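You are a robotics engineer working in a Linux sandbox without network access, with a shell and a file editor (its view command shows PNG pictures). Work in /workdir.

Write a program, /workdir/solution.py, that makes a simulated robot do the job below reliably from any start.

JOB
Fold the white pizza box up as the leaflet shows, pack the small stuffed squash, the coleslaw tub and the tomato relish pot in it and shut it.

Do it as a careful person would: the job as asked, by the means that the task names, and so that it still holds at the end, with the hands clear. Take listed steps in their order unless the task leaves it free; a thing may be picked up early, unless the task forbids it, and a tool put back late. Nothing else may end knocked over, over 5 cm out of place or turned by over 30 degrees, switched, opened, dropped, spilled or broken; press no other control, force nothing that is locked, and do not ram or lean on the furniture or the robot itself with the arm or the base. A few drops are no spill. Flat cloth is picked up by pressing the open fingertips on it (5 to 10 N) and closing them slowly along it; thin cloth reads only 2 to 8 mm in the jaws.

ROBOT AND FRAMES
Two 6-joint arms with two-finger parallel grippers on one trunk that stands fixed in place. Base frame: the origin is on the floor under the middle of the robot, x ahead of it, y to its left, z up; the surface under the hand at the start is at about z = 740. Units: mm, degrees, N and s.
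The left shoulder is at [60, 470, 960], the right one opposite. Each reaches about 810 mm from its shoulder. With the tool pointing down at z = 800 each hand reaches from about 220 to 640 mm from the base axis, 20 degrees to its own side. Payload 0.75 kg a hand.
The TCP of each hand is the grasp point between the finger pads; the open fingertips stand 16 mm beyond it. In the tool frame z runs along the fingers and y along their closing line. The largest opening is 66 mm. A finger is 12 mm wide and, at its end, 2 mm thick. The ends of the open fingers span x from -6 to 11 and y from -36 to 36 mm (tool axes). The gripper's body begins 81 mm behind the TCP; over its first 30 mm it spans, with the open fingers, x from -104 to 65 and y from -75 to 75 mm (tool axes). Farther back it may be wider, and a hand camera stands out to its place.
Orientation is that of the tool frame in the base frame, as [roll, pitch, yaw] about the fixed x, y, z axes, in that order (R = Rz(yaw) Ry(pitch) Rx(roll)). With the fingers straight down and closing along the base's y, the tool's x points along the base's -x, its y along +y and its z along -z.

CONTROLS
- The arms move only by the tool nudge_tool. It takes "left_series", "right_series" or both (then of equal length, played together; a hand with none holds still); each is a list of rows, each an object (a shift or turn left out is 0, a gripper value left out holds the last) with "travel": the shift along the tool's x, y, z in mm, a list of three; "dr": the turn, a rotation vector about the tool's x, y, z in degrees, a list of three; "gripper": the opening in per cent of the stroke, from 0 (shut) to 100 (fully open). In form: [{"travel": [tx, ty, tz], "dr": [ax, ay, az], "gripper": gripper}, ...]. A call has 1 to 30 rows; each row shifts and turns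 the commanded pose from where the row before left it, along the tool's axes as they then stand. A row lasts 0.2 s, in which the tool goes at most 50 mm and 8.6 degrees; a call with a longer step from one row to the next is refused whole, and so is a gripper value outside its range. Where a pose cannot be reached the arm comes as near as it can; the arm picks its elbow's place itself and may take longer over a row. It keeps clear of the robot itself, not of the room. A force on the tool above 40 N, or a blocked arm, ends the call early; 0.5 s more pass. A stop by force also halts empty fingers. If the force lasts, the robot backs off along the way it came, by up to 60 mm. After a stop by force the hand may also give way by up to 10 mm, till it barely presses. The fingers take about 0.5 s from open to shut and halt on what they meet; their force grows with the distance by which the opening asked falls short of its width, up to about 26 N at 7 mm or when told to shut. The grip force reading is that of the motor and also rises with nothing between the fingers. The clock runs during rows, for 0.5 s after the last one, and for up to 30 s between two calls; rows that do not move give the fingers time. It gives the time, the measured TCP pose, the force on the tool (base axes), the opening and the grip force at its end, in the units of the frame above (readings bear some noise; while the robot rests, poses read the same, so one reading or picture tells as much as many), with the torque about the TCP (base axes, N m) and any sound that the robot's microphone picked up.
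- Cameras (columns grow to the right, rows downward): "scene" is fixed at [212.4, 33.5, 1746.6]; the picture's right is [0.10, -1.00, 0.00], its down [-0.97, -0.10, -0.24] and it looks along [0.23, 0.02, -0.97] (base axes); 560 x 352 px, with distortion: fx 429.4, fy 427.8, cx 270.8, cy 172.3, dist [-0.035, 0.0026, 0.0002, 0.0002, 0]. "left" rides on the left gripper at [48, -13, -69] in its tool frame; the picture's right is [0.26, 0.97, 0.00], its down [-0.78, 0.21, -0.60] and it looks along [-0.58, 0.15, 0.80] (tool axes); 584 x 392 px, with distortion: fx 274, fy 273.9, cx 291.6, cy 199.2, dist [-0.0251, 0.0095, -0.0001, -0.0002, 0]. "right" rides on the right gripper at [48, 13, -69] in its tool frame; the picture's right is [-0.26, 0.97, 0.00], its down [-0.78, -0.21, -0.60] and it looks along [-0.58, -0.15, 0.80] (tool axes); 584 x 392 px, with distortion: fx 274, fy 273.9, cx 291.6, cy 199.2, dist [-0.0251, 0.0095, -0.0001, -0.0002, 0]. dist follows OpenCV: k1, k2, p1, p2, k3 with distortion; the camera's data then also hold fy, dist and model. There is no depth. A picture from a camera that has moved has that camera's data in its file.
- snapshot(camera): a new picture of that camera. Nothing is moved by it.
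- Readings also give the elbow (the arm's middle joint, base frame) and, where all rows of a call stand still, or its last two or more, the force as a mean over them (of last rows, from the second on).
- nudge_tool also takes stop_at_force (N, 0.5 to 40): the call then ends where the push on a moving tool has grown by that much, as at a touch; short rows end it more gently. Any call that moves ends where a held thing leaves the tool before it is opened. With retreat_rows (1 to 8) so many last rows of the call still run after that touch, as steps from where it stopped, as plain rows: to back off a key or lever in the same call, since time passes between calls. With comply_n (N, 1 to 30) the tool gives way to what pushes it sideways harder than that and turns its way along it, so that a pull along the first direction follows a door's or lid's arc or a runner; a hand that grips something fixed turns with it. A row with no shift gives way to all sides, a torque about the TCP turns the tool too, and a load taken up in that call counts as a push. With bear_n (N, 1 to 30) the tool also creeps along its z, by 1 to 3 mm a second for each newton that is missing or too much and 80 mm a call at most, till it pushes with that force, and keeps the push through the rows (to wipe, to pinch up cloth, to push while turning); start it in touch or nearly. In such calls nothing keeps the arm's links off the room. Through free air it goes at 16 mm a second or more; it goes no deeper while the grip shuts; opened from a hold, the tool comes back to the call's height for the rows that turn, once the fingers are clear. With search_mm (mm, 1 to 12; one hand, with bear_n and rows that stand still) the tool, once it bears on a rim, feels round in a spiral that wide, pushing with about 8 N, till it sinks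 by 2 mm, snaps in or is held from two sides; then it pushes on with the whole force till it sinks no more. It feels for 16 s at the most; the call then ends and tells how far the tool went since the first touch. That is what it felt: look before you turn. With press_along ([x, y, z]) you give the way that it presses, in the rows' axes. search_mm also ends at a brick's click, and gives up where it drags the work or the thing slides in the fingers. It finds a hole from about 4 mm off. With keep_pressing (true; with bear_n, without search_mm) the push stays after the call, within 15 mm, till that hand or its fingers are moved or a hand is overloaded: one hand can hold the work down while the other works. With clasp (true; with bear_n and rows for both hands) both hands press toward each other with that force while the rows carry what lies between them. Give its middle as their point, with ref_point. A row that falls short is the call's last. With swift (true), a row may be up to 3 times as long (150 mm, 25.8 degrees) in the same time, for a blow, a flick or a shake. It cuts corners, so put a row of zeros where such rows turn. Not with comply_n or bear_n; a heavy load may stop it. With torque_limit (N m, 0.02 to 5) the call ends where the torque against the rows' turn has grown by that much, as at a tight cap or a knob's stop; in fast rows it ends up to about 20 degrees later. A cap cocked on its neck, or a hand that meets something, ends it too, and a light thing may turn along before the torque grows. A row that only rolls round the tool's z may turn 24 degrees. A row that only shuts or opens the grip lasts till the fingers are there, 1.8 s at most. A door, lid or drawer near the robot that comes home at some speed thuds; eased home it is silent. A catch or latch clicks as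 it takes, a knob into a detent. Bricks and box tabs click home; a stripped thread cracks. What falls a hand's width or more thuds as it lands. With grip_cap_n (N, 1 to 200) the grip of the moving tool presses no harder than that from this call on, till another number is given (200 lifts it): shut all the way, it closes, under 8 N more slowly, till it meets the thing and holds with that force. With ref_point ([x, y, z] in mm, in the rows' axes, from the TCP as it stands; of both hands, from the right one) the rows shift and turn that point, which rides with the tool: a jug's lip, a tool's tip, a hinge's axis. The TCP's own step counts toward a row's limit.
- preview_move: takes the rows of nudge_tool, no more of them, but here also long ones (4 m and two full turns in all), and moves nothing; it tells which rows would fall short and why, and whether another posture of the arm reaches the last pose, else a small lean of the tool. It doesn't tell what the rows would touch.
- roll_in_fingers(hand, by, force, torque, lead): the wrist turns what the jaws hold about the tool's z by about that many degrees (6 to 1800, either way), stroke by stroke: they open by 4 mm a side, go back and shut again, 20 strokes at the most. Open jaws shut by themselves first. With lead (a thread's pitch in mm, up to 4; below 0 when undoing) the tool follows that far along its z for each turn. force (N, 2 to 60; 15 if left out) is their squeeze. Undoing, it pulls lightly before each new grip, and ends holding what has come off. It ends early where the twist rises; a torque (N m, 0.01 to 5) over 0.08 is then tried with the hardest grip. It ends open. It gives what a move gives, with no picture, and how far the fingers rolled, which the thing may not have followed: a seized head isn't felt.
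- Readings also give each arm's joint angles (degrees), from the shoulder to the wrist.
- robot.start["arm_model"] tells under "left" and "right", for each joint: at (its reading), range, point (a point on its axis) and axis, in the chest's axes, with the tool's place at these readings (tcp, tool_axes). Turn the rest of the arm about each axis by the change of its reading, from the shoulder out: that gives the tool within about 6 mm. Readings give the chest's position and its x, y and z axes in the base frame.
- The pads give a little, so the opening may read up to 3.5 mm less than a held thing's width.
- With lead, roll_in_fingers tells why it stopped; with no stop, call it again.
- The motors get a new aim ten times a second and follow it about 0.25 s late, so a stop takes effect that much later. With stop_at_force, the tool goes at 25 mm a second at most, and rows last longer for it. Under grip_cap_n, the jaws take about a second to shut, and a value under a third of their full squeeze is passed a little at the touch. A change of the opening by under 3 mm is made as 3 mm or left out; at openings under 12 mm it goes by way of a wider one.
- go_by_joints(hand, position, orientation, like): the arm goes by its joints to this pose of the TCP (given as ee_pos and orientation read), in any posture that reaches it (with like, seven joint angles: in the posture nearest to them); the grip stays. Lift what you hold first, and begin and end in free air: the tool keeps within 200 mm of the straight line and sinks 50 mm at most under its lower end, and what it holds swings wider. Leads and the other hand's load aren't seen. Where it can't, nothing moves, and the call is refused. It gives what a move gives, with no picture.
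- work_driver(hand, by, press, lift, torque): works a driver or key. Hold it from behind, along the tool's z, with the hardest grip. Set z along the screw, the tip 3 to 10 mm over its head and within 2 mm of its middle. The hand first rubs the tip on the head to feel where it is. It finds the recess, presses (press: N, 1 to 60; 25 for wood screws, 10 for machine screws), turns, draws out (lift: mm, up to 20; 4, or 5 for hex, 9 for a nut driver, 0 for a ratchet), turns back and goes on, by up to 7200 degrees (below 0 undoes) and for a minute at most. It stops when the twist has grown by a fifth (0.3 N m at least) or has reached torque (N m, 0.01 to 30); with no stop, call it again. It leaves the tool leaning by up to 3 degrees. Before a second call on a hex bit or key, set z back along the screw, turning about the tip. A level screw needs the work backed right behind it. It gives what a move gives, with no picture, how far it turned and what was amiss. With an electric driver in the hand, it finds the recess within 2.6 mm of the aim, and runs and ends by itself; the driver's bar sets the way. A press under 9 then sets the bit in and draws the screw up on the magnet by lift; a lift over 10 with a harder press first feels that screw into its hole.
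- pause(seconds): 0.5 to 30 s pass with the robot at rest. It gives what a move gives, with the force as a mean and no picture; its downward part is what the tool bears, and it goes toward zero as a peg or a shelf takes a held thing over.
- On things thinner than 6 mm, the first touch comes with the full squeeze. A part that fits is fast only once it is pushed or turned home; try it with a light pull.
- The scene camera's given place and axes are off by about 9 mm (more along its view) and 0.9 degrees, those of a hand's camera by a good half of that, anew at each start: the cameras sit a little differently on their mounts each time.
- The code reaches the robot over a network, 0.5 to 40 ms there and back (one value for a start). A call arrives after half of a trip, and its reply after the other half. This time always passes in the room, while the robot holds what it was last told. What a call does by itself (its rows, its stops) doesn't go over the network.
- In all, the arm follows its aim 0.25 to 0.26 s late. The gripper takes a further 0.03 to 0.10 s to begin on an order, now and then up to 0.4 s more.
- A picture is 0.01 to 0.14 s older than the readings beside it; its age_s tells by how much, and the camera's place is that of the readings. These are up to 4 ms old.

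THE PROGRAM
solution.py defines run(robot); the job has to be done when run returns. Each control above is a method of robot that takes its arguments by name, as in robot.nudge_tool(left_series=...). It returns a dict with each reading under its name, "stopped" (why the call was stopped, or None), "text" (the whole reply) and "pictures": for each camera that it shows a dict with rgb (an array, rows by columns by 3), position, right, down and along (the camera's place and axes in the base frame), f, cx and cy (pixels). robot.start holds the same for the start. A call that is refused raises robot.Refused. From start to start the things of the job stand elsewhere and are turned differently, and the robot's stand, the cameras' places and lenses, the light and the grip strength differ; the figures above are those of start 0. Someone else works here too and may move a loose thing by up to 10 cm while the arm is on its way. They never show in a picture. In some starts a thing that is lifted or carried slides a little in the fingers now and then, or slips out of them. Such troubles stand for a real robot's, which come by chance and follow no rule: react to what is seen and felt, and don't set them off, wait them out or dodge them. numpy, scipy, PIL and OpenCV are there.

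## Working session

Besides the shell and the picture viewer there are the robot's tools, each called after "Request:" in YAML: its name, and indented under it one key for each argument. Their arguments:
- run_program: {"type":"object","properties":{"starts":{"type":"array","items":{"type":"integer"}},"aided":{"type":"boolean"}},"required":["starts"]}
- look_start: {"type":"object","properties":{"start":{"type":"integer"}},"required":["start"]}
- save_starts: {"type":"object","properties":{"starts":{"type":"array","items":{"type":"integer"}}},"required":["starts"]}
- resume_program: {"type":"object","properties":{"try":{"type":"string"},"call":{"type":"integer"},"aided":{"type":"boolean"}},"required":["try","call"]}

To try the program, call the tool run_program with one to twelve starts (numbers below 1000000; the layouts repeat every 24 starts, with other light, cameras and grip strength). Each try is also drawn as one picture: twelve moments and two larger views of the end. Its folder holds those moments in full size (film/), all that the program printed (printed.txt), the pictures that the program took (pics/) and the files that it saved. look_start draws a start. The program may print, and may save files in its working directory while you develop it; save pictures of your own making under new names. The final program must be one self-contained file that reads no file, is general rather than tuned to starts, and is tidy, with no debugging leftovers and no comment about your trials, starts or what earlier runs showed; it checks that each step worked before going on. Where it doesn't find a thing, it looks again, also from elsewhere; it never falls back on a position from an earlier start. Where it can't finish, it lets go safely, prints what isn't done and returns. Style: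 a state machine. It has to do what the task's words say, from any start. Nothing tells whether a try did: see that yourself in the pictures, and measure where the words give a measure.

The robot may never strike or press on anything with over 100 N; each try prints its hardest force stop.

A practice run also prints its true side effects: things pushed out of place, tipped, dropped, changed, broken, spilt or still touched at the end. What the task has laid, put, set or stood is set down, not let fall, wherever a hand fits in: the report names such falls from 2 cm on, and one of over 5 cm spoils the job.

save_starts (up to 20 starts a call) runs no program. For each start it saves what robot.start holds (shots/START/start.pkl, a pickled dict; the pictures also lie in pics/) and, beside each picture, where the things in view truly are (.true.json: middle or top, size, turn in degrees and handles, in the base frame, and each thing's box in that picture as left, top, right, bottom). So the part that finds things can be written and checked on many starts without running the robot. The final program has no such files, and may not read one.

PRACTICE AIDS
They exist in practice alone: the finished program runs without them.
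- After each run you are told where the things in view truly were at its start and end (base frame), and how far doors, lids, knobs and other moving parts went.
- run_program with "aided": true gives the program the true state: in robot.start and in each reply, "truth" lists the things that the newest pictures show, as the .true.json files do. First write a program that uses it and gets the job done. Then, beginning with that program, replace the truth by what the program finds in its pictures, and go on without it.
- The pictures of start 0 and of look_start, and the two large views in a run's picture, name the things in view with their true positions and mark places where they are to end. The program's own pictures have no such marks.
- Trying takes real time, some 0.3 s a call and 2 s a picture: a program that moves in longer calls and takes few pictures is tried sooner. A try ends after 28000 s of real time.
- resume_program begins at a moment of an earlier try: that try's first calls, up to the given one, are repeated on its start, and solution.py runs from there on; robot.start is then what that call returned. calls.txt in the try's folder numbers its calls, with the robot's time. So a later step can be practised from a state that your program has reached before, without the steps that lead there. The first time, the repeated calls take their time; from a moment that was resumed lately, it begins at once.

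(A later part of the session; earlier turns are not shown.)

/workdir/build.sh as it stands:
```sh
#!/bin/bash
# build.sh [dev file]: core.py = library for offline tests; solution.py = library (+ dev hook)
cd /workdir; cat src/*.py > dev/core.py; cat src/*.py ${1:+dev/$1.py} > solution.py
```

```bash
cd /workdir && cat src/f_work.py
```

```text
# ---------------------------------------------------------------- the workplace

# Doubts for a look: of the box's place and yaw, and of the camera's height and tilt.
HELD, NUDGED, LOST = (6, 2, .5, .5), (14, 4, 2, .5), (50, 14, 2, .5)
FROM_ABOVE = (14, 4, 10, 1), (110, 24, 10, 1)
ENOUGH, AMPLE = 25, 50  # mm to spare
BOARD = 10
TABLE_MIDDLE = vec(480, 40, TABLE)
# Places for a look at the box: heading from the arm's own, distance, height, tilt and roll.
VIEWPOINTS = ((30, 130, 170, -10, 0), (-30, 100, 170, -10, 0), (90, 100, 150, 0, 0), (40, 0, 95, 0, -35), (-50, 0, 95, 0, 35),
              (-90, 60, 150, 0, 0), (0, 160, 130, 15, 0), (30, 170, 140, 20, -20), (0, 130, 100, 25, 25),
              (-30, 170, 140, 20, 20), (-15, 130, 100, 25, -25), (0, 210, 180, 0, 0), (15, 220, 160, 5, -25))


class Step:
    """Something to do to the box. For planning it names its hands' key waypoints, by side, in the box's frame."""
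    side = 1  # of the hand that begins
    keys = more_keys = {}
    spots = ()  # where fingertips bear, which has to be on the table
    DRIFTS = (0,)  # of the box toward its back

    def margin(self, work, places):
        margins = [work.room.leeway(work.hands[side], ways, places) for side, ways in (*self.keys.items(), *self.more_keys.items())]
        if self.spots:
            margins.append(work.room.footing(self.spots, places) + 12)
        return np.min(margins, 0)


class Drag(Step):
    """Press on the middle of the flat blank and draw it over the table."""
    PRESS, STEERS = 9, False

    def __init__(self, heading, tilt=0):
        self.way, self.effort = Way(vec(0, -72, CARD), lean(heading, tilt)), 190 + 10 * tilt
        self.keys, self.spots = {1: [self.way]}, [self.way.point]

    def carry(self, work, path):
        hand = work.right
        work.approach(hand, self.way.shifted(Z * 80))
        work.glide(hand, work.placed([self.way.shifted(Z * 8)]))
        work.touch(hand, self.way._replace(push=-Z * self.PRESS))
        onward = unit(np.gradient([box.centre for box in path], axis=0) + 1e-6)
        work.move(hand, [self.way.placed(box)._replace(push=self.PRESS * (.45 * pull - Z)) for box, pull in zip(path, onward)], step=25)
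        work.box = path[-1]
        work.withdraw(hand, [self.way, self.way.shifted(Z * 80)])


class Slide(Step):
    """Pinch a wall that stands and steer the box by it."""
    STEERS = True

    def __init__(self, side, point, across):
        self.side, self.way, self.effort = side, Way(point, frame(-Z, across), 24), 130 if side > 0 else 500
        self.keys = {side: [self.way, self.way.shifted(Z * 60)]}

    def carry(self, work, path):
        hand, above = work.hands[self.side], self.way.shifted(Z * 60)._replace(width=OPEN)
        pinched = self.way._replace(width=4, grip=0)
        work.approach(hand, above)
        work.home_in(hand, work.placed([self.way.shifted(Z * 34)]), within=2.5)
        work.glide(hand, work.placed([self.way]))
        work.move(hand, work.placed([pinched] * 3), grip_cap_n=200)
        if 1 < hand.opening < 12:
            work.move(hand, [pinched.shifted(Z).placed(box) for box in path], step=25)
            work.box = path[-1]
        work.withdraw(hand, [self.way.shifted(Z)] * 2 + [self.way.shifted(Z * 34), above])


class Workplace(Body):
    """The robot together with what it knows of the box and the room."""

    def __init__(self, robot):
        super().__init__(robot)
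        self.box = Box(vec(420, -150, TABLE), 0)
        self.room = self.scene_camera = None
        self.setbacks = 0  # in a row; each leads to another of the options for a step
        self.items, self.packed = {}, {}  # foods on the table, and in the box and its frame
        self.vacated, self.misses = [], []  # where packed foods stood, and false sightings

    # -- seeing

    def scene_view(self, picture):
        given = vec(*picture["position"]), squared_up(np.array([picture[k] for k in ("right", "down", "along")]).T)
        return View(picture, *(self.scene_camera or given), self.box.centre)

    @staticmethod
    def hand_view(hand, picture, joints=None):
        (tcp, axes), (eye, lens) = hand.pose(joints), hand.camera
        return View(picture, tcp + axes @ eye, axes @ lens, tcp)

    def fit(self, view, doubts, shapes=()):
        """The best fit to a view of the box as it is known, or of the shapes that it may have; None without a good one.

        The search widens until a fit is convincing.
        """
        shapes = [shape._replace(doubts=np.maximum(shape.doubts, np.where(CARRIED @ np.abs(shape.angles) > 8, 2, .7)))
                  for shape in shapes or [self.box]]
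        fits = []
        for doubt in doubts:
            fits += filter(Fit.good, (locate(view, shape, doubt) for shape in shapes))
            if any(fit.share > .75 for fit in fits):
                break
        return max(fits, key=lambda fit: fit.score, default=None)

    def see(self, hand, doubts=(NUDGED, LOST), shapes=()):
        """Bring the box, and the hand's height and tilt, up to date from its camera; tells whether that worked."""
        view = self.hand_view(hand, self.picture(hand.name))
        fit = self.fit(view, doubts, shapes)
        if fit:
            self.box = fit.box
            hand.raised(fit.view.pivot[2] - view.pivot[2])
            hand.twist = fit.view.axes @ view.axes.T @ hand.twist
        return fit

    def align(self, hand, shapes):
        """Make a hand agree with the other one about where the box is."""
        known = self.box
        if self.see(hand, shapes=shapes):
            tcp = hand.pose()[0]
            apart = known.at(*self.box.local(tcp)) - tcp
            if norm(apart) > 15:
                raise Setback("the box was not where it had been")
            hand.amends, hand.twist = hand.amends + apart, known.axes @ self.box.axes.T @ hand.twist
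            self.box = self.box._replace(centre=known.centre, yaw=known.yaw)

    def decide(self, hand, shapes):
        """Of the shapes that the box may now have, take the one that the pictures bear out best."""
        self.box = shapes[0]
        for way in [None, *itertools.islice(self.viewpoints(hand, max(map(self.ceiling, shapes))), 3)]:
            if way:
                self.travel(hand, way, max(map(self.ceiling, shapes)))
            best = self.fit(self.hand_view(hand, self.picture(hand.name)), [NUDGED], shapes)
            if best and best.share > .72 and best.score > 25:
                self.box = best.box
                return
        self.find(hand)

    def see_from_above(self):
        """Look for the box with the fixed camera, with both hands out of the way."""
        self.park(self.hands.values(), self.ceiling())
        picture = self.picture("scene")
        return self.fit(self.scene_view(picture), FROM_ABOVE), picture

    def moved_meanwhile(self):
        """Glance at the box from above, with the hands where they are; tells whether it is somewhere else now."""
        fit = self.fit(self.scene_view(self.picture("scene")), FROM_ABOVE)
        moved = fit and fit.share > .7 and (norm(fit.box.centre - self.box.centre) > 12 or abs(fit.box.yaw - self.box.yaw) > 6)
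        if moved:
            self.box = self.box._replace(centre=fit.box.centre, yaw=fit.box.yaw)
        return moved

    def viewpoints(self, hand, top=0):
        """Waypoints from which a hand sees the box from different sides, with its wrist in different postures."""
        target = self.box.at(0, -30, 0)
        bearing, top = atand(*(target - SHOULDER[hand.side])[1::-1]), max(top, self.ceiling())
        for swing, back, height, tilt, roll in VIEWPOINTS:
            heading = bearing + swing * hand.side
            ahead = vec(cosd(heading), sind(heading), 0)
            way = Way(target - back * ahead + Z * max(height, top + 10), turn(ahead * roll * hand.side) @ lean(heading, tilt))
            clear = self.room is None or self.room.clearance(hull_of(way)).min() > 15
            if clear and hand.spare(way.tcp()[None], way.axes[None]) > 8 and way.point[0] > PLATFORM_FRONT + 50:
                yield way

    def find(self, hand, unsure=()):
        """Look for the box from other viewpoints, then from above, until it is found and these creases are known."""
        for way in itertools.islice(self.viewpoints(hand), 3):
            self.travel(hand, way, self.ceiling())
            if self.see(hand) and all(self.box.doubts[panel] < 4 for panel in unsure):
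                return
        fit = self.see_from_above()[0]
        if not fit:
            self.box = self.box._replace(doubts=np.where(self.box.angles > 5, np.maximum(self.box.doubts, 8), 2))
            raise Setback("the box is not to be seen")
        self.box = fit.box

    def spot(self, hand, item):
        """Look for a food with a hand's camera near where it stood, and note where it stands."""
        view = self.hand_view(hand, self.picture(hand.name))
        seen = self.seek(view, item.food, item.foot, 120)
        if item.food.oblong and seen.score > 0:
            seen = Spotter(view, item.food).rolled(seen)
        confirms = item.score > .9 and norm((seen.foot - item.foot)[:2]) < 8
        return self.note(view, seen._replace(score=seen.score + .25 * confirms))

    def seek(self, view, food, near=TABLE_MIDDLE, reach=400):
        """The likeliest place of a food, other than where another one stands or where it was sought in vain."""
        taken = ([self.box.at(*item.foot) for other, item in self.packed.items() if other != food]
                 + [item.foot for other, item in self.items.items() if other != food])
        return Spotter(view, food).best(vec(*near[:2], TABLE + BOARD), reach, self.misses + taken, self.box)

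    def note(self, view, item):
        """Take a likely sighting as known, standing in the box, on the bare table or on the board."""
        if item.score < item.food.likely:
            return None
        around = view.pixels(item.seated(TABLE).foot + Spotter.ROUND * (item.food.width / 2 + 12))
        bare = np.mean(view.sample(view.green, around[None]) > .55) > .4
        self.items[item.food] = item.seated(TABLE + (CARD if self.box.holds(item.foot) else 0 if bare else BOARD))
        return self.items[item.food]

    def lose(self, food):
        self.items.pop(food, None)

    def doubt(self, item):
        """Take a sighting to have been false, and look afresh for all the food."""
        self.items, self.misses = {}, self.misses + [item.foot]

    def check_packing(self):
        """From above, a food that shows better elsewhere than in its place is not packed after all."""
        self.park(self.hands.values(), self.ceiling())
        view = self.scene_view(self.picture("scene"))
        for food, packed in list(self.packed.items()):
            item, in_place = self.seek(view, food), self.seek(view, food, self.box.at(*packed.foot), 24)
            if not self.box.holds(item.foot) and item.score > in_place.score + .15 and self.note(view, item):
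                del self.packed[food]

    def find_food(self, foods):
        """Look for these foods from above, then with the hands' cameras across the table."""
        self.park(self.hands.values(), self.ceiling())
        view = self.scene_view(self.picture("scene"))
        for food in foods:
            self.note(view, self.seek(view, food))
        for side, heading, far in ((-1, -50, 370), (-1, -25, 370), (-1, -40, 270), (-1, -65, 450), (1, 55, 400), (1, 25, 370)):
            if all(food in self.items for food in foods):
                return
            hand, ahead = self.hands[side], vec(cosd(heading), sind(heading), 0)
            self.park([self.hands[-side]], self.ceiling())
            self.travel(hand, Way(SHOULDER[side] + far * ahead + Z * 30, lean(heading, -10)), 250)
            view = self.hand_view(hand, self.picture(hand.name))
            for food in foods:
                if food not in self.items:
                    self.note(view, self.seek(view, food, SHOULDER[side] + (far + 110) * ahead, 260))
        if any(food not in self.items for food in foods):
            self.misses = []
            raise Setback("some of the food is not to be seen")

    # -- calibration

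    def survey(self):
        """Find the blank, calibrate the right arm and the fixed camera on it, and map the table."""
        self.scene_camera = None
        before = self.see_from_above()[0]
        if not before:
            self.box = self.box.moved(self.box.axes @ vec(0, 40, 0))
            self.find(self.right)
            raise Setback("the box is not to be seen from above")
        self.box = before.box
        views = self.calibrate(self.right) + [self.look_behind()]
        known, self.box = self.box, before.box
        after, picture = self.see_from_above()
        if not after or norm(after.box.centre - before.box.centre) > 6:
            raise Setback("the box was moved")
        view, self.box = after.view.carried(after.box, known), known
        self.scene_camera = view.eye, view.axes
        self.room = Room(known, views + [view, self.scene_view(self.robot.start["pictures"]["scene"])])

    def look_behind(self):
        """A view of the table beyond the lid, where the fixed camera's picture may end."""
        hand, target = self.right, self.box.at(30, -480, 0)
        heading = np.clip(atand(*(target - SHOULDER[1])[1::-1]), -50, 0)
        self.travel(hand, Way(target + vec(-130 * cosd(heading), -130 * sind(heading), 250), lean(heading, -10)), 200)
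        return self.hand_view(hand, self.picture(hand.name))

    def calibrate(self, hand):
        """Find a camera's mount and its arm's joint offsets from pictures of the box. Returns their views."""
        shots = []
        for way in itertools.islice(self.viewpoints(hand), 6):
            self.travel(hand, way, max(self.ceiling(), 95))
            shots.append((hand.joints, self.picture(hand.name)))
        agreed, camera = max((camera_mount(hand.side, picture) for _, picture in shots),
                             key=lambda result: result[0], default=(0, None))
        if agreed < .7:
            raise Setback(f"the {hand.name} fingers are not to be made out")
        hand.camera, sightings = camera, []
        for joints, picture in shots:
            view = self.hand_view(hand, picture, joints)
            expected = self.box._replace(doubts=np.minimum(self.box.doubts, 1.5))
            fit = max((locate(view.nudged(0, tilt), expected, (16, 3, 6, 3))
                       for tilt in itertools.product((-4, 0, 4), repeat=2)), key=lambda fit: fit.score)
            fit = refine(fit.view, fit.box._replace(angles=expected.angles, doubts=expected.doubts / 2), fit.box,
                         (30, 10, 30, 10), (4, 3, 2))
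            if fit.good():
                sightings.append((joints, fit))
        if len(sightings) < 3:
            raise Setback(f"the {hand.name} camera does not show the box well enough")
        self.box = hand.calibrate(sightings, self.box, known=self.room is not None)
        return [fit.view.carried(fit.box, self.box) for _, fit in sightings]

    # -- working at the box

    def placed(self, ways):
        return [way.placed(self.box) for way in ways]

    def enlist(self, side):
        """Have a hand calibrated, and the other one out of its way."""
        self.park([self.hands[-side]], self.ceiling())
        if not self.hands[side].calibrated:
            self.calibrate(self.hands[side])

    def ceiling(self, box=None):
        """A height at which the fingertips pass over the box and the food."""
        return max(75, outline_of(box or self.box)[:, 2].max() + 22)

    def approach(self, hand, way, shapes=()):
        """Take a hand to a waypoint over the box and look there."""
        aimed = way.placed(self.box)
        self.travel(hand, aimed, self.ceiling())
        if not self.see(hand, shapes=shapes):
            self.find(hand)
            self.travel(hand, aimed, self.ceiling())
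        if norm(way.placed(self.box).point - aimed.point) > 22:
            raise Setback("the box was not where it had been")

    def withdraw(self, hand, ways, bent=()):
        """Leave the box along the waypoints and look at what has become of it, and of these creases."""
        ways = self.placed(ways)
        if not self.move(hand, ways + ways[-1:], free=True):
            self.glide(hand, ways[-1:] * 2)
        if not self.see(hand) or any(self.box.doubts[panel] > 4 for panel in bent):
            self.find(hand, bent)

    def expect(self, panel, angle, beside=()):
        """Allow for a crease having been bent to rest at about this angle, or less, and for its neighbours yielding."""
        before = self.box.angles[panel]
        self.box = self.box.bent(panel, (before + 3 * angle) / 4, 4 + .4 * abs(angle - before))
        for other in beside:
            self.box = self.box.bent(other, self.box.angles[other], 5)

    def touch(self, hand, way):
        """Press a fingertip on the card at a waypoint, which tells the hand's true height."""
        way = way.placed(self.box)
        self.move(hand, [way._replace(push=NOWHERE), way])
        hand.raised(way.point[2] - hand.tip(way.finger)[2])

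    # -- planning

    def margins(self, options, places):
        return np.array([step.margin(self, places) for step in options])

    def scope(self, options, places):
        """The options' margins, with room for the box itself to drift."""
        berths = [self.room.berth(self.box, places, drift) + (2 if drift else 14) for drift in options[0].DRIFTS]
        return np.minimum(self.margins(options, places), np.min(berths, 0))

    def choose(self, tasks, later=()):
        """A step that has room for one of the tasks, each a list of options. The box is moved if there is none."""
        for _ in range(4):
            margins = [self.scope(options, Places.of(self.box))[:, 0] for options in tasks]
            best = max(margin.max() for margin in margins)
            if best >= ENOUGH or not self.make_room(tasks, later, best):
                break
        if best < 0:
            return None
        options, margin = next(pair for pair in zip(tasks, margins) if pair[1].max() >= min(best, ENOUGH))
        ranked = [index for index in np.argsort(-np.minimum(margin, AMPLE), kind="stable") if margin[index] >= min(best, ENOUGH)]
        return options[ranked[self.setbacks % len(ranked)]]

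    def make_do(self):
        """Ask for less room from now on, for the box and for the hands."""
        self.room.give = min(self.room.give + 5, 15)
        for hand in self.hands.values():
            hand.caution = max(hand.caution - 2, 0)

    def carriers(self):
        """The ways in which the box can be moved in its present shape."""
        angles = self.box.angles
        walls = [(vec(sx * (SIDE_X + 27 * cosd(angles[side])), y, 28), X) for sx, side in SIDES.items()
                 if angles[side] > 65 for y in ((40,) if angles[BACK] > 15 else (0, -40, 40))]
        if front_locked(self.box):
            walls += [(vec(x, WALL_Y - 3, 28), Y) for x in (-10, -55)]
        slides = [Slide(side, point, across * way_round) for side in self.hands for point, across in walls for way_round in (1, -1)]
        return slides + [Drag(heading) for heading in (90, 0, -90) if angles[BACK] < 15] + [Drag(45, 33)] * (not walls)

    def make_room(self, tasks, later, margin):
        """Move the box toward where the tasks have more room than this margin; tells whether there is such a place."""
        carriers = self.carriers()
        places = Places.around(self.box, any(carrier.STEERS for carrier in carriers))
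        berth = self.room.berth(self.box, places)
        passable = berth > min(0, berth[0] - 3)
        places, berth = places.some(passable), berth[passable]
        count = len(berth)
        effort, previous = self.roads(carriers, places, berth)
        now, afterwards = ([np.clip(self.scope(options, places).max(0), -20, AMPLE) for options in group]
                           for group in (tasks, later))
        best = np.max(now, 0)
        remote = np.maximum(norm((places.centres - (400, -170, TABLE)) * (1.5, 1, 1)) - 130, 0)
        worth = (2 * best + .3 * sum(now) + .25 * sum(afterwards) + .5 * np.minimum(berth, 30)
                 - .035 * effort[:count] - .12 * remote)
        worth[(best < max(margin, 0) + 6) | (berth < 0)] = -np.inf
        if not np.isfinite(worth.max()):
            return False
        nodes = [worth.argmax()]
        while previous[nodes[0]] > 0:
            nodes.insert(0, previous[nodes[0]])
        leg = places.some(np.array(list(itertools.takewhile(lambda node: node >= count, nodes))) % count)
        for values in (*leg, *leg):
            values[1:-1] = (values[:-2] + values[1:-1] + values[2:]) / 3
        carrier = carriers[nodes[0] // count - 1]
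        self.enlist(carrier.side)
        carrier.carry(self, [self.box._replace(centre=centre, yaw=yaw) for centre, yaw in zip(*leg)])
        return True

    def roads(self, carriers, places, berth):
        """The least effort to get the box to each place, and the way there. Each carrier adds a layer of nodes."""
        count, (a, b, apart) = len(places.yaws), places.neighbours()
        links = []
        for layer, (carrier, margin) in enumerate(zip(carriers, self.margins(carriers, places)), 1):
            strain, held = 1 + np.clip(30 - margin, 0, 25) / 10 + np.clip(12 - berth, 0, 12) / 6, np.flatnonzero(margin > 8)
            road = (margin[a] > 8) & (margin[b] > 8) & (carrier.STEERS | (np.abs(places.yaws[a] - places.yaws[b]) < 1))
            links += [(held, held + layer * count, carrier.effort + 30 * strain[held]),
                      (a[road] + layer * count, b[road] + layer * count, 1 + (apart * (strain[a] + strain[b]) / 2)[road])]
        first, second, effort = map(np.concatenate, zip(*links))
        graph = csr_matrix((effort, (first, second)), shape=(count * (len(carriers) + 1),) * 2)
        return csgraph.dijkstra(graph, directed=False, indices=0, return_predecessors=True)
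```

```bash
cd /workdir && cat src/h_lid.py; ./build.sh hook; cat dev/hook.py | head -80
```

```text
# ---------------------------------------------------------------- the lid

def by_lid(x, along, out, back, total):
    """A point along the lid from its crease and out from its inner face, with the back wall and the lid at these angles."""
    return (vec(x, -WALL_Y - WALL * cosd(back), CARD / 2 + WALL * sind(back))
            + along * vec(0, -cosd(total), sind(total)) + out * vec(0, sind(total), cosd(total)))


class RaiseLid(Step):
    """The left hand holds the floor down. The right one lifts the lid by a wing, then takes it in the fork of its
    fingers and leans it far over the box, so that it stays standing."""
    side = -1
    PRESS, FARTHEST = 19, 152
    ANCHORS = (5, -79, 27), (16, -62, 26), (14, -80, 33)  # place, heading and tilt at which the hand clears the front wall

    def __init__(self, box, y, heading, tilt, wing, finger):
        ahead = vec(cosd(heading), sind(heading), 0)
        self.anchor = Way(vec(-20, y, CARD), frame(ahead * sind(tilt) - Z * cosd(tilt), -ahead), 0)
        self.wing, self.finger, self.flat = wing, finger, lid_angle(box) < 14
        self.keys = {-1: [self.anchor.shifted(Z * 90), self.anchor, self.retreat()],
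                     1: [self.fork(22, back=90)] + [self.fork(angle) for angle in (22, 60, 97, 125, self.FARTHEST)]}
        self.more_keys = {1: [self.pinch(0, 50, 95), self.pinch(0, 50), self.pinch(62)]} if self.flat else {}

    @classmethod
    def options(cls, box):
        return [cls(box, *anchor, wing, finger) for anchor in cls.ANCHORS for wing in (1, -1) for finger in (1, -1)]

    def retreat(self):
        return self.anchor.shifted(vec(-10, 170, 135))

    def pinch(self, angle, width=3, height=9, inset=2):
        return Way(by_lid(self.wing * (LID_X - inset), 75, height, angle, angle), about(0, -.45 * angle) @ frame(-Z, -X),
                   width, self.wing, grip=0 if width <= 3 else None)

    def fork(self, angle, width=OPEN, off=0, down=0, back=0):
        """The lower fingertip lies on the lid's outer face, and the flap between the fingers."""
        axes = about(0, np.clip(160 - angle, 12, 75)) @ frame(-Z, Y * self.finger)
        point = by_lid(0, 113 + np.clip((70 - angle) / 3, 0, 15), -CARD / 2 - off, min(angle, 90), angle)
        return Way(point - back * axes[:, 2], axes, width, -self.finger, down * vec(0, cosd(angle), -sind(angle)))

    def carry_out(self, work):
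        left = work.left
        work.approach(left, self.anchor.shifted(Z * 90)._replace(width=OPEN))
        work.glide(left, work.placed([self.anchor.shifted(Z * 60), self.anchor.shifted(Z * 10)]), grip_cap_n=200)
        work.touch(left, self.anchor._replace(push=-Z * self.PRESS))
        if self.flat:
            self.lift(work)
        self.lean_over(work)
        for panel, angle, doubt in ((BACK, 46, 7), (LID, 30, 7), (NEAR_WING, 38, 6), (FAR_WING, 38, 6), (FLAP, 100, 3)):
            work.box = work.box.bent(panel, angle, doubt)
        work.park([work.right], work.ceiling() + 15)
        work.glide(left, [left.here()._replace(width=OPEN)] * 3)
        if not work.see(left) or work.box.doubts[[BACK, LID]].max() > 4:
            work.find(left, (BACK, LID))

    def lift(self, work):
        hand = work.right
        work.approach(hand, self.pinch(0, OPEN, 95, 6))
        work.home_in(hand, work.placed([self.pinch(0, 52, 50, 6), self.pinch(0, 52, 9, 6)]))
        closing = [self.pinch(0, *way) for way in ((36, 6, 4), (28, 7, 3), (20, 8), (12, 9))]
        work.move(hand, work.placed(closing + [self.pinch(0)] * 4), grip_cap_n=200)
        if not 1 < hand.opening < 7:
            raise Setback("the lid's wing is not between the fingers")
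        if not work.move(hand, work.placed([self.pinch(angle) for angle in (10, 20, 30, 40, 50, 62)]), step=12, grip_cap_n=16):
            work.box = work.box.bent(BACK, 10, 8)
            raise Setback("the lid's wing slipped away")
        work.wait(4)
        work.move(hand, work.placed([self.pinch(angle) for angle in (50, 40, 32)]), step=20)
        work.move(hand, work.placed([self.pinch(32, width, inset=5) for width in (15, 30, 45, 50)]))
        work.box = work.box.bent(BACK, 21, 6).bent(WINGS[self.wing], 50, 4)
        work.withdraw(hand, [self.pinch(32, 50, inset=5).shifted(Z * 50), self.pinch(0, OPEN, 160, 5)])
        if lid_angle(work.box) < 14:
            raise Setback("the lid has not come up")

    def lean_over(self, work):
        hand, left, start = work.right, work.left, lid_angle(work.box)
        work.travel(hand, self.fork(start, off=9, back=90).placed(work.box), work.ceiling() + 30)
        work.home_in(hand, work.placed([self.fork(start, off=9, back=55)]), within=2.5)
        work.glide(hand, work.placed([self.fork(start, off=9)]), step=20)
        work.move(hand, work.placed([self.fork(angle) for angle in np.linspace(start, 97, 9)]), step=15, free=True)
        for more in (0, 3, 6):  # only a firm push toward its crease keeps the lid from shoving the box away
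            work.move(hand, work.placed([self.fork(97, 46)] * 2 * (not more) + [self.fork(97, 46, down=8 + more)]), grip_cap_n=200)
            if hand.force[2] > 7:
                break
        work.move(left, work.placed([self.anchor, self.anchor.shifted(-85 * self.anchor.axes[:, 2]), self.retreat()]))
        onward = ((105, 46, 7 + more), (115, 46, 5 + .7 * more), (125, 46, 3 + .3 * more), (135, 50, 0), (145, 50, 0), (self.FARTHEST, 50, 0))
        if work.move(hand, work.placed([self.fork(angle, width, down=down) for angle, width, down in onward]), step=12):
            work.wait(10)
        work.move(hand, work.placed([self.fork(angle, 52) for angle in (140, 130, 120)]
                                    + [self.fork(angle, off=.9 * (120 - angle)) for angle in (110, 100, 90, 80)]
                                    + [self.fork(80, off=36, back=60)]), step=15)


class Clasp(Step):
    """With shut fingers, each hand lays a wing in by its edge, and both bring the lid down between them.

    Near the end the fingers roll inward from the wings' edges onto the lid's, so that the walls can pass.
    """
    ALONG, LEAD, DRIFT, OUT, ROLLED = 105, 7, 19, 26.5, 147

    def __init__(self, box):
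        self.back, self.start = box.angles[BACK], lid_angle(box)
        self.wings = {side: box.angles[wing] for side, wing in WINGS.items()}
        self.keys = {side: [self.lookout(side), self.on_wing(side, self.start, 0, gap=45),
                            self.on_wing(side, self.start, .7), self.on_wing(side, 105, .7), self.on_wing(side, 122, 1),
                            self.on_wing(side, self.ROLLED, 1), self.on_lid(side, 173, 9), self.on_lid(side, 173, 12, gap=25, up=70)]
                     for side in WINGS}

    def point(self, x, along, out, total):
        share = np.clip((total - self.start) / (135 - self.start), 0, 1)
        return by_lid(x, along, out, self.back + (90 - self.back) * share, total) + Y * self.DRIFT * share

    @staticmethod
    def axes(side, total, out):
        trail = np.interp(total, [77, 110, 150, 175], [36, 28, 8, 0])
        return frame(-vec(side * sind(out), -cosd(out) * sind(trail), cosd(out) * cosd(trail)), -X)

    def lookout(self, side):
        return Way(vec(side * 185, -110, 225), self.axes(side, 175, self.OUT))

    def on_wing(self, side, total, share, press=0, gap=0):
        wing = self.wings[side] + (93 - self.wings[side]) * share
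        x = LID_X + 40 * cosd(wing) + CARD / 2 * sind(wing) + 1.1 + gap
        return Way(self.point(side * x, self.ALONG, 40 * sind(wing) + self.LEAD, total), self.axes(side, total, self.OUT),
                   0, push=-X * side * press)

    def on_lid(self, side, total, out, press=0, gap=0, up=0):
        fingers = self.axes(side, self.ROLLED, self.OUT)[:, 2]
        depth = (40 + self.LEAD + CARD / 2) / (fingers @ vec(0, sind(self.ROLLED), cosd(self.ROLLED)))
        along = self.ALONG - depth * (fingers @ vec(0, -cosd(self.ROLLED), sind(self.ROLLED)))
        axes = self.axes(side, total, out)
        contact = self.point(side * (LID_X + CARD / 2 + gap), along, -CARD / 2, total) + Z * up
        return Way(contact + axes @ vec(0, -side * (2.08 + .434 * depth), depth), axes, 0, push=-X * side * press)

    def both(self, work, way, poses, **options):
        return work.go({hand: work.placed([way(side, *pose) for pose in poses]) for side, hand in work.hands.items()}, **options)

    def carry_out(self, work):
        self.look(work)
        if lid_tucked(work.box):
            return
        self.__init__(work.box)
        for side, hand in work.hands.items():
            work.home_in(hand, work.placed([self.on_wing(side, self.start, 0, gap=gap) for gap in (45, 12)]), grip_cap_n=200)
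        if self.lay_in(work):
            self.bring_down(work)
        self.leave(work)
        box = work.box.bent(NEAR_WING, 52, 6).bent(FAR_WING, 52, 6)
        work.decide(work.right, [self.tucked(box), box.bent(BACK, 50, 6).bent(LID, 35, 6), box])
        if not lid_tucked(work.box):
            raise Setback("the lid would not come down")

    @staticmethod
    def tucked(box):
        return box.bent(BACK, 87, 3).bent(LID, 77, 6).bent(NEAR_WING, 89, 2).bent(FAR_WING, 89, 2)

    def look(self, work):
        """The lid and its wings have gone on springing back since they were last seen."""
        box = work.box
        shapes = [box.bent(BACK, back, 3.2).bent(LID, lid, 4).bent(NEAR_WING, wing, doubt).bent(FAR_WING, wing, doubt)
                  for back, lid, wing, doubt in ((46, 29, 42, 2.5), (46, 23, 49, 2.5), (*box.angles[[BACK, LID]], 45, 5))]
        work.approach(work.right, self.lookout(1), [box, *shapes, self.tucked(box)])
        work.travel(work.left, self.lookout(-1).placed(work.box), work.ceiling())
        work.align(work.left, [work.box, work.box.bent(NEAR_WING, 45, 6)])

    def lay_in(self, work):
        """Bend the wings in and take the lid over the box by them; tells whether they are still between the fingers."""
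        laying = [(self.start, share, press) for share, press in ((0, 0), (.15, 0), (.3, 1), (.45, 2), (.6, 3), (.7, 4))]
        rising = [(total, .7, 5) for total in np.linspace(self.start, max(self.start, 110), 6)[1:]]
        tucking = [[pose] * 2 for pose in ((114, .8, 6), (118, .9, 7), (122, 1, 8), (127, 1, 8), (132, 1, 8))]
        if not all(self.both(work, self.on_wing, poses) for poses in (laying, rising, *tucking)):
            return False
        sunk = sum(side * (hand.here().tcp() - hand.pose()[0]) for side, hand in work.hands.items())
        return sunk @ work.box.axes @ X < 17

    def bring_down(self, work):
        lowering = [(self.on_wing, (total, 1, 8)) for total in (137, 142, self.ROLLED)]
        rolling = [(self.on_lid, (self.ROLLED + k, out, 8)) for k, out in enumerate((21, 15, 9))]
        for way, pose in lowering + rolling + [(self.on_lid, (total, 9, 8)) for total in (154, 159, 164, 169, 173)]:
            if not self.both(work, way, [pose] * 2):
                return

    @staticmethod
    def leave(work):
        """Draw the shut fingers outward and up, then open the right hand for a look."""
        work.go({hand: [hand.here().shifted(work.box.axes @ vec(side * out, 0, up)) for out, up in ((0, 0), (15, 2), (25, 70))]
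                 for side, hand in work.hands.items()})
        work.park([work.left], work.ceiling())
        work.glide(work.right, [work.right.here().shifted(Z * 40)._replace(width=OPEN)])


class Press(Step):
    """Push the lid down until it is flush with the walls."""
    SPOT = vec(0, 52, WALL + CARD)

    def __init__(self, heading, tilt):
        self.way = Way(self.SPOT, lean(heading, tilt), 0)
        self.keys = {1: [self.way.shifted(Z * 85), self.way]}

    @classmethod
    def options(cls):
        return [cls(heading, tilt) for tilt in (0, 18) for heading in (90, 135, 45, 0, 180)]

    def carry_out(self, work):
        hand, above = work.right, self.way.shifted(Z * 85)._replace(width=OPEN)
        work.approach(hand, above)
        work.home_in(hand, work.placed([self.way.shifted(Z * 62)]), grip_cap_n=200)
        work.move(hand, work.placed([self.way]), step=8)
        for press in (3, 6, 9, 13, 17):
            if work.box.local(hand.tip())[2] > self.SPOT[2] + 1.5:
                work.move(hand, work.placed([self.way._replace(push=-Z * press)]))
        work.wait(8)
        work.box = work.box.bent(BACK, 89, 2).bent(LID, 88, 5)
        work.withdraw(hand, [self.way, self.way.shifted(Z * 40), above], [LID])


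# ---- dev hook
import pickle, sys, time, zlib, traceback
np.set_printoptions(precision=1,suppress=True,linewidth=250,formatter={'float':lambda v:'%.1f'%v})
_N={'right side':1,'left side':2,'right front ear':3,'left front ear':4,'right back ear':5,'left back ear':6,'front wall':7,'wall top':8,'inner wall':9,'back wall':10,'lid':11,'right lid wing':12,'left lid wing':13,'lid flap':14}
_S='B ns fs nfe ffe nbe fbe fw wt iw bw l nw fwg fl'.split()
class D: at={}; calls=0; truth=None; ang=np.zeros(15); shown=np.zeros(15); t=0; box=None; tilt=0; pics=0; z=0; things={}; states=[]; shots=[]; work=None; stop=None; limit=1150
def log(*a):
    with open('out.txt','a') as f: f.write(' '.join(str(x) for x in a)+'\n')
_print=print
def print(*a): log('PRINT',*a)
def _truth(r):
    for t in r.get('truth') or []:
        n=t['name']
        if n=='white pizza box': D.box=Box(vec(*t['centre'][:2],740),wrap(t['yaw']-180)); D.tilt=t['tilt']; D.z=t['centre'][2]
        elif n[16:] in _N and n.startswith('white'): D.ang[_N[n[16:]]]=t['now']
        elif 'centre' in t: D.things[n]=t
def _tr():
    o=[]
    for i in range(15):
        if abs(D.ang[i]-D.shown[i])>=1.5: o.append('%s=%.0f'%(_S[i],D.ang[i])); D.shown[i]=D.ang[i]
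    for n,t in D.things.items():
        p=vec(*t['centre'],t.get('tilt',0))
        if n in D.at and norm(p-D.at[n])>2: o.append('%s %.0f,%.0f,%.0f t%.0f'%(n.split()[-1],*p)+(' B%s'%D.box.local(p[:3])[:2] if D.box else '')); D.at[n]=p
        D.at.setdefault(n,p)
    if D.box is not None: o.append('box %.0f,%.0f %.0f'%(*D.box.centre[:2],D.box.yaw)+(' z%.0f t%.0f'%(D.z,D.tilt) if D.tilt or D.z>742 else ''))
    return ' '.join(o)
def _who():
    f=sys._getframe(2); o=[]
    while f and len(o)<2:
        if f.f_code.co_name not in('go','move','bear','glide','_go','<genexpr>','<listcomp>','_see'): o.append('%s:%d'%(f.f_code.co_name,f.f_lineno) if not o else f.f_code.co_name)
        f=f.f_back
    return '<'.join(o)
_take0=Body._take
def _take(s,r):
    D.calls+=1; D.t=r['time_s']; _take0(s,r); _truth(r); D.last=r
    if r['stopped']: log('  STOP',r['stopped'][:110])
    for l in r['text'].splitlines():
        if l.startswith('heard') or 'out of reach' in l: log('  ',l[:160])
Body._take=_take
_go0=Body.go
def _go(s,paths,*a,**k):
    ok=_go0(s,paths,*a,**k); o=[]
    for h,w in paths.items():
        b=s.box; tb=D.box or b
        o+=[h.name[0],'e',(h.pose()[0]-h.pose(h.aim.joints)[0])@b.axes,'tip',tb.local(h.tip(w[-1].finger)),'F',h.force@b.axes,'op %.1f/%.0f'%(h.opening,D.last[h.name+'_gripper_force'])]
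    for h in paths: open('joints.txt','a').write(' '.join(['%d %d %d %d'%(D.calls,h.side,ok,bool(k.get('free')))]+['%.3f'%v for v in (*h.aim.joints,*inverse(h.side,*h.aim.sent),*h.joints,*h.aim.play,*h.aim.sag,*h.force)]+[_who()])+'\n')
    log('   %d %s'%(D.calls,_who()),*o,_tr()); return ok
Body.go=_go
def _picture(s,c):
    r=s.robot.snapshot(camera=c); D.calls+=1; D.pics+=1; _truth(r); D.pic=r['pictures'][c]; D.cam=c; return D.pic
Body.picture=_picture
_fit0=Workplace.fit
def _fit(s,view,doubts,shapes=()):
    t0=time.process_time(); f=_fit0(s,view,doubts,shapes)
    D.shots.append(dict(n=D.pics,call=D.calls,cam=D.cam,lens={k:v for k,v in D.pic.items() if k!='rgb'},eye=view.eye,axes=view.axes,pivot=view.pivot,box=tuple(s.box),doubts=doubts,truth=D.box and tuple(D.box._replace(angles=D.ang.copy())))); pickle.dump(D.shots,open('shots.pkl','wb'))
    if not f: log('  LOOK %d %s FAILED'%(D.pics,D.cam),_tr()); return f
    b=f.box; o=[]
    for i in range(1,15):
        if s.box.doubts[i]>3 or shapes and i>9 or abs(b.angles[i]-D.ang[i])>4: o.append('%s %.0f(%.0f)~%.1f'%(_S[i],b.angles[i],D.ang[i],b.doubts[i]))
    log('  LOOK %d %s %.0f %.2f blur %.1f'%(D.pics,D.cam,f.score,f.share,f.blur),'moved',s.box.local(b.centre)[:2],'%.1f'%(b.yaw-s.box.yaw),*(['err',D.box.local(b.centre)[:2],'%.1f'%(b.yaw-D.box.yaw)] if D.box else []),'rise %.1f'%(f.view.pivot-view.pivot)[2],rotvec(f.view.axes@view.axes.T)[:2],*o,'%.1fs'%(time.process_time()-t0))
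    return f
Workplace.fit=_fit
_note0=Workplace.note
def _note(s,view,item):
    r=_note0(s,view,item); t=[t for n,t in D.things.items() if item.food.name in n]
    D.spots.append(dict(n=D.pics,cam=D.cam,lens={k:v for k,v in D.pic.items() if k!='rgb'},eye=view.eye,axes=view.axes,pivot=view.pivot,food=item.food.name,foot=item.foot,heading=item.heading,truth=t)); pickle.dump(D.spots,open('spots.pkl','wb'))
    log('  SPOT %d %s %s %.2f'%(D.pics,D.cam,item.food.name,item.score),item.foot,'%.0f'%item.heading,'level',r and r.foot[2],*(['err',item.foot[:2]-t[0]['centre'][:2],'%.0f'%((item.heading-t[0]['yaw'])%180-90)] if t else [])); return r
Workplace.note=_note; D.spots=[]
_cal0=Hand.calibrate
def _cal(s,si,box,known):
    log('  CAL',s.name,[('%.0f %.2f %.1f'%(f.score,f.share,f.blur)) for _,f in si],s.camera[0]); b=_cal0(s,si,box,known)
    log('  offsets',s.offsets,s.shift,'res',[np.round(b.at(*f.box.local(f.view.pivot))-s.pose(j)[0],1).tolist() for j,f in si],'err',D.box and D.box.local(b.centre),D.box and b.yaw-D.box.yaw); return b
Hand.calibrate=_cal
_choose0=Workplace.choose
def _choose(s,tasks,later=()):
    t0=time.process_time(); st=_choose0(s,tasks,later)
    if not st: log(' NOSTEP',type(tasks[0][0]).__name__); return st
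    log(' STEP',type(st).__name__,{k:(_S[v.panel] if k=='crease' else v) for k,v in vars(st).items() if k in('crease','finger','corner','middle','x','pick','place','wing')},'margin %.0f'%st.margin(s,Places.of(s.box))[0],'at',s.box.centre[:2],'%.0f'%s.box.yaw,'cpu %.1f'%(time.process_time()-t0)); return st
```

Request:
run_program:
  starts: [120,121,122,123,124,125,126,127,128,129,130,131]
  aided: true

```text
start 120: the program ran to its end; ended at 1102 s after 670 calls; force stops 0; side effects: none; picture: runs/112_start120/film.png
truly, at the start (base frame, mm): white pizza box middle [437.0, -16.0, 741.0], turned 175.0 degrees; small stuffed squash middle [590.0, 323.0, 768.0], turned -76.0 degrees; white pizza box inside top [437.0, -17.0, 743.0], turned 175.0 degrees; coleslaw tub middle [473.0, 294.0, 769.0], turned -76.0 degrees; tomato relish pot middle [399.0, 275.0, 765.0], turned -76.0 degrees; white pizza box right side middle [311.0, -5.0, 741.0], turned to 0.0 degrees (shut 90.0, open 0.0); cherry cheese board middle [517.0, 305.0, 745.0], turned -76.0 degrees; white pizza box right back ear middle [302.0, -116.0, 741.0], turned to 0.0 degrees (shut 90.0, open 0.0); white pizza box back wall middle [428.0, -127.0, 741.0], turned to -0.0 degrees (shut 90.0, open 0.0); white pizza box right front ear middle [321.0, 107.0, 741.0], turned to -0.0 degrees (shut 90.0, open 0.0); white pizza box front wall middle [446.0, 95.0, 741.0], turned to -0.0 degrees (shut 90.0, open 0.0); white pizza box right lid wing middle [303.0, -226.0, 741.0], turned to 0.0 degrees (shut 90.0, open 0.0); white pizza box lid middle [419.0, -232.0, 741.0], turned to 0.0 degrees (shut 90.0, open 0.0); white pizza box wall top middle [449.0, 123.0, 741.0], turned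 to -0.0 degrees (shut 90.0, open 0.0); white pizza box inner wall middle [451.0, 150.0, 741.0], turned to -0.0 degrees (shut 90.0, open 0.0); white pizza box left side middle [563.0, -26.0, 741.0], turned to 0.0 degrees (shut 90.0, open 0.0)
truly, at the end (base frame, mm): white pizza box middle [392.0, -148.0, 741.0], turned 123.0 degrees; small stuffed squash middle [360.0, -114.0, 761.0], turned 124.0 degrees; white pizza box inside top [390.0, -149.0, 743.0], turned 123.0 degrees; coleslaw tub middle [434.0, -167.0, 762.0], turned 155.0 degrees; tomato relish pot middle [379.0, -205.0, 758.0], turned 132.0 degrees; white pizza box left back ear middle [366.0, -254.0, 766.0], turned to 96.4 degrees (shut 90.0, open 0.0); checked napkin middle [603.0, -655.0, 760.0], its own corners [[695.0, -612.0, 741.0], [656.0, -704.0, 741.0], [617.0, -771.0, 756.0], [504.0, -533.0, 741.0]], 30% lying open; white pizza box left side middle [448.0, -233.0, 766.0], turned to 90.1 degrees (shut 90.0, open 0.0); cherry cheese board middle [517.0, 305.0, 745.0], turned -76.0 degrees; white pizza box back wall middle [319.0, -196.0, 766.0], turned to 90.2 degrees (shut 90.0, open 0.0); white pizza box lid middle [388.0, -151.0, 791.0], turned to 89.7 degrees (shut 90.0, open 0.0)
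truly, parts that move: white pizza box right side turns from 90 (shut) to 0 (open) degrees: 0 at the start, 0 to 135.7 on the way, 89.1 at the end; white pizza box right back ear turns from 90 (shut) to 0 (open) degrees: 0 at the start, -2.5 to 166.2 on the way, 94.5 at the end; white pizza box back wall turns from 90 (shut) to 0 (open) degrees: -0 at the start, -0.2 to 90.7 on the way, 90.2 at the end; white pizza box right front ear turns from 90 (shut) to 0 (open) degrees: -0 at the start, -2.5 to 133.3 on the way, 89.6 at the end; white pizza box front wall turns from 90 (shut) to 0 (open) degrees: -0 at the start, -0.2 to 90.7 on the way, 89.4 at the end; white pizza box right lid wing turns from 90 (shut) to 0 (open) degrees: 0 at the start, 0 to 96.9 on the way, 87.7 at the end; white pizza box lid turns from 90 (shut) to 0 (open) degrees: 0 at the start, -0.5 to 89.7 on the way, 89.7 at the end; white pizza box wall top turns from 90 (shut) to 0 (open) degrees: -0 at the start, -0 to 147.7 on the way, 85.1 at the end

start 121: the program ran to its end; ended at 1113 s after 711 calls; force stops 1, the hardest at 40 N; side effects: none; picture: runs/112_start121/film.png
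truly, at the start (base frame, mm): white pizza box middle [480.0, -153.0, 741.0], turned -169.0 degrees; small stuffed squash middle [706.0, 209.0, 768.0], turned -76.0 degrees; white pizza box inside top [480.0, -154.0, 743.0], turned -169.0 degrees; coleslaw tub middle [590.0, 180.0, 769.0], turned -76.0 degrees; tomato relish pot middle [515.0, 162.0, 765.0], turned -76.0 degrees; white pizza box right front ear middle [334.0, -67.0, 741.0], turned to -0.0 degrees (shut 90.0, open 0.0); white pizza box right side middle [356.0, -177.0, 741.0], turned to 0.0 degrees (shut 90.0, open 0.0); white pizza box front wall middle [458.0, -44.0, 741.0], turned to -0.0 degrees (shut 90.0, open 0.0); white pizza box wall top middle [452.0, -16.0, 741.0], turned to -0.0 degrees (shut 90.0, open 0.0); white pizza box inner wall middle [447.0, 11.0, 741.0], turned to -0.0 degrees (shut 90.0, open 0.0); white pizza box right back ear middle [378.0, -286.0, 741.0], turned to 0.0 degrees (shut 90.0, open 0.0); white pizza box back wall middle [501.0, -262.0, 741.0], turned to -0.0 degrees (shut 90.0, open 0.0); white pizza box left front ear middle [581.0, -18.0, 741.0], turned to -0.0 degrees (shut 90.0, open 0.0); white pizza box left side middle [603.0, -128.0, 741.0], turned to 0.0 degrees (shut 90.0, open 0.0); white pizza box right lid wing middle [409.0, -392.0, 741.0], turned to 0.0 degrees (shut 90.0, open 0.0); cherry cheese board middle [633.0, 191.0, 745.0], turned -76.0 degrees
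truly, at the end (base frame, mm): white pizza box middle [427.0, -125.0, 741.0], turned 114.0 degrees; small stuffed squash middle [402.0, -87.0, 761.0], turned 114.0 degrees; white pizza box inside top [425.0, -125.0, 743.0], turned 114.0 degrees; coleslaw tub middle [469.0, -152.0, 762.0], turned 177.0 degrees; tomato relish pot middle [407.0, -178.0, 758.0], turned 157.0 degrees; white pizza box left back ear middle [384.0, -225.0, 765.0], turned to 96.5 degrees (shut 90.0, open 0.0); white pizza box left side middle [468.0, -217.0, 766.0], turned to 91.2 degrees (shut 90.0, open 0.0); white pizza box back wall middle [348.0, -160.0, 766.0], turned to 90.6 degrees (shut 90.0, open 0.0)
truly, parts that move: white pizza box right front ear turns from 90 (shut) to 0 (open) degrees: -0 at the start, -16.4 to 126.9 on the way, 89.6 at the end; white pizza box right side turns from 90 (shut) to 0 (open) degrees: 0 at the start, 0 to 143.5 on the way, 91.2 at the end; white pizza box front wall turns from 90 (shut) to 0 (open) degrees: -0 at the start, -0.2 to 90.5 on the way, 89.4 at the end; white pizza box wall top turns from 90 (shut) to 0 (open) degrees: -0 at the start, -0 to 146.2 on the way, 93.2 at the end; white pizza box inner wall turns from 90 (shut) to 0 (open) degrees: -0 at the start, -3 to 95.5 on the way, 86 at the end; white pizza box right back ear turns from 90 (shut) to 0 (open) degrees: 0 at the start, -16.7 to 172 on the way, 97.6 at the end; white pizza box back wall turns from 90 (shut) to 0 (open) degrees: -0 at the start, -0.7 to 91.1 on the way, 90.6 at the end; white pizza box left front ear turns from 90 (shut) to 0 (open) degrees: -0 at the start, -28.6 to 122.5 on the way, 89.6 at the end

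start 122: the program ran to its end; ended at 1020 s after 630 calls; force stops 0; side effects: none; picture: runs/112_start122/film.png
truly, at the start (base frame, mm): white pizza box middle [383.0, -87.0, 741.0], turned 176.0 degrees; small stuffed squash middle [542.0, 233.0, 768.0], turned -89.0 degrees; white pizza box inside top [383.0, -88.0, 743.0], turned 176.0 degrees; coleslaw tub middle [422.0, 231.0, 769.0], turned -89.0 degrees; tomato relish pot middle [345.0, 229.0, 765.0], turned -89.0 degrees; white pizza box right side middle [258.0, -78.0, 741.0], turned to 0.0 degrees (shut 90.0, open 0.0); white pizza box back wall middle [376.0, -198.0, 741.0], turned to -0.0 degrees (shut 90.0, open 0.0); white pizza box right back ear middle [250.0, -188.0, 741.0], turned to 0.0 degrees (shut 90.0, open 0.0); white pizza box front wall middle [391.0, 24.0, 741.0], turned to -0.0 degrees (shut 90.0, open 0.0); white pizza box right front ear middle [266.0, 34.0, 741.0], turned to -0.0 degrees (shut 90.0, open 0.0); white pizza box wall top middle [393.0, 52.0, 741.0], turned to -0.0 degrees (shut 90.0, open 0.0); white pizza box left side middle [509.0, -95.0, 741.0], turned to 0.0 degrees (shut 90.0, open 0.0); white pizza box left back ear middle [502.0, -206.0, 741.0], turned to 0.0 degrees (shut 90.0, open 0.0); white pizza box inner wall middle [395.0, 80.0, 741.0], turned to -0.0 degrees (shut 90.0, open 0.0); white pizza box lid middle [369.0, -303.0, 741.0], turned to 0.0 degrees (shut 90.0, open 0.0); cherry cheese board middle [467.0, 231.0, 745.0], turned -89.0 degrees
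truly, at the end (base frame, mm): white pizza box middle [391.0, -120.0, 741.0], turned 128.0 degrees; small stuffed squash middle [359.0, -80.0, 761.0], turned -54.0 degrees; white pizza box inside top [389.0, -121.0, 743.0], turned 128.0 degrees; coleslaw tub middle [433.0, -134.0, 762.0], turned 136.0 degrees; tomato relish pot middle [379.0, -172.0, 758.0], turned 155.0 degrees; white pizza box left back ear middle [372.0, -228.0, 765.0], turned to 95.5 degrees (shut 90.0, open 0.0); checked napkin middle [603.0, -705.0, 760.0], its own corners [[695.0, -662.0, 741.0], [656.0, -754.0, 741.0], [617.0, -821.0, 756.0], [504.0, -583.0, 741.0]], 30% lying open; cherry cheese board middle [467.0, 231.0, 745.0], turned -89.0 degrees; white pizza box left side middle [452.0, -200.0, 766.0], turned to 91.1 degrees (shut 90.0, open 0.0); white pizza box back wall middle [322.0, -173.0, 766.0], turned to 88.5 degrees (shut 90.0, open 0.0)
truly, parts that move: white pizza box right side turns from 90 (shut) to 0 (open) degrees: 0 at the start, 0 to 147.1 on the way, 90 at the end; white pizza box back wall turns from 90 (shut) to 0 (open) degrees: -0 at the start, -0.7 to 91.3 on the way, 88.5 at the end; white pizza box right back ear turns from 90 (shut) to 0 (open) degrees: 0 at the start, -25.9 to 169.1 on the way, 96.5 at the end; white pizza box front wall turns from 90 (shut) to 0 (open) degrees: -0 at the start, -0.2 to 90.5 on the way, 89.5 at the end; white pizza box right front ear turns from 90 (shut) to 0 (open) degrees: -0 at the start, -25.6 to 126.6 on the way, 89.6 at the end; white pizza box wall top turns from 90 (shut) to 0 (open) degrees: -0 at the start, -0.1 to 136.1 on the way, 82.2 at the end; white pizza box left side turns from 90 (shut) to 0 (open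) degrees: 0 at the start, 0 to 148.4 on the way, 91.1 at the end; white pizza box left back ear turns from 90 (shut) to 0 (open) degrees: 0 at the start, -28.8 to 167.5 on the way, 95.5 at the end

start 123: the program ran to its end; ended at 1004 s after 619 calls; force stops 0; side effects: none; picture: runs/112_start123/film.png
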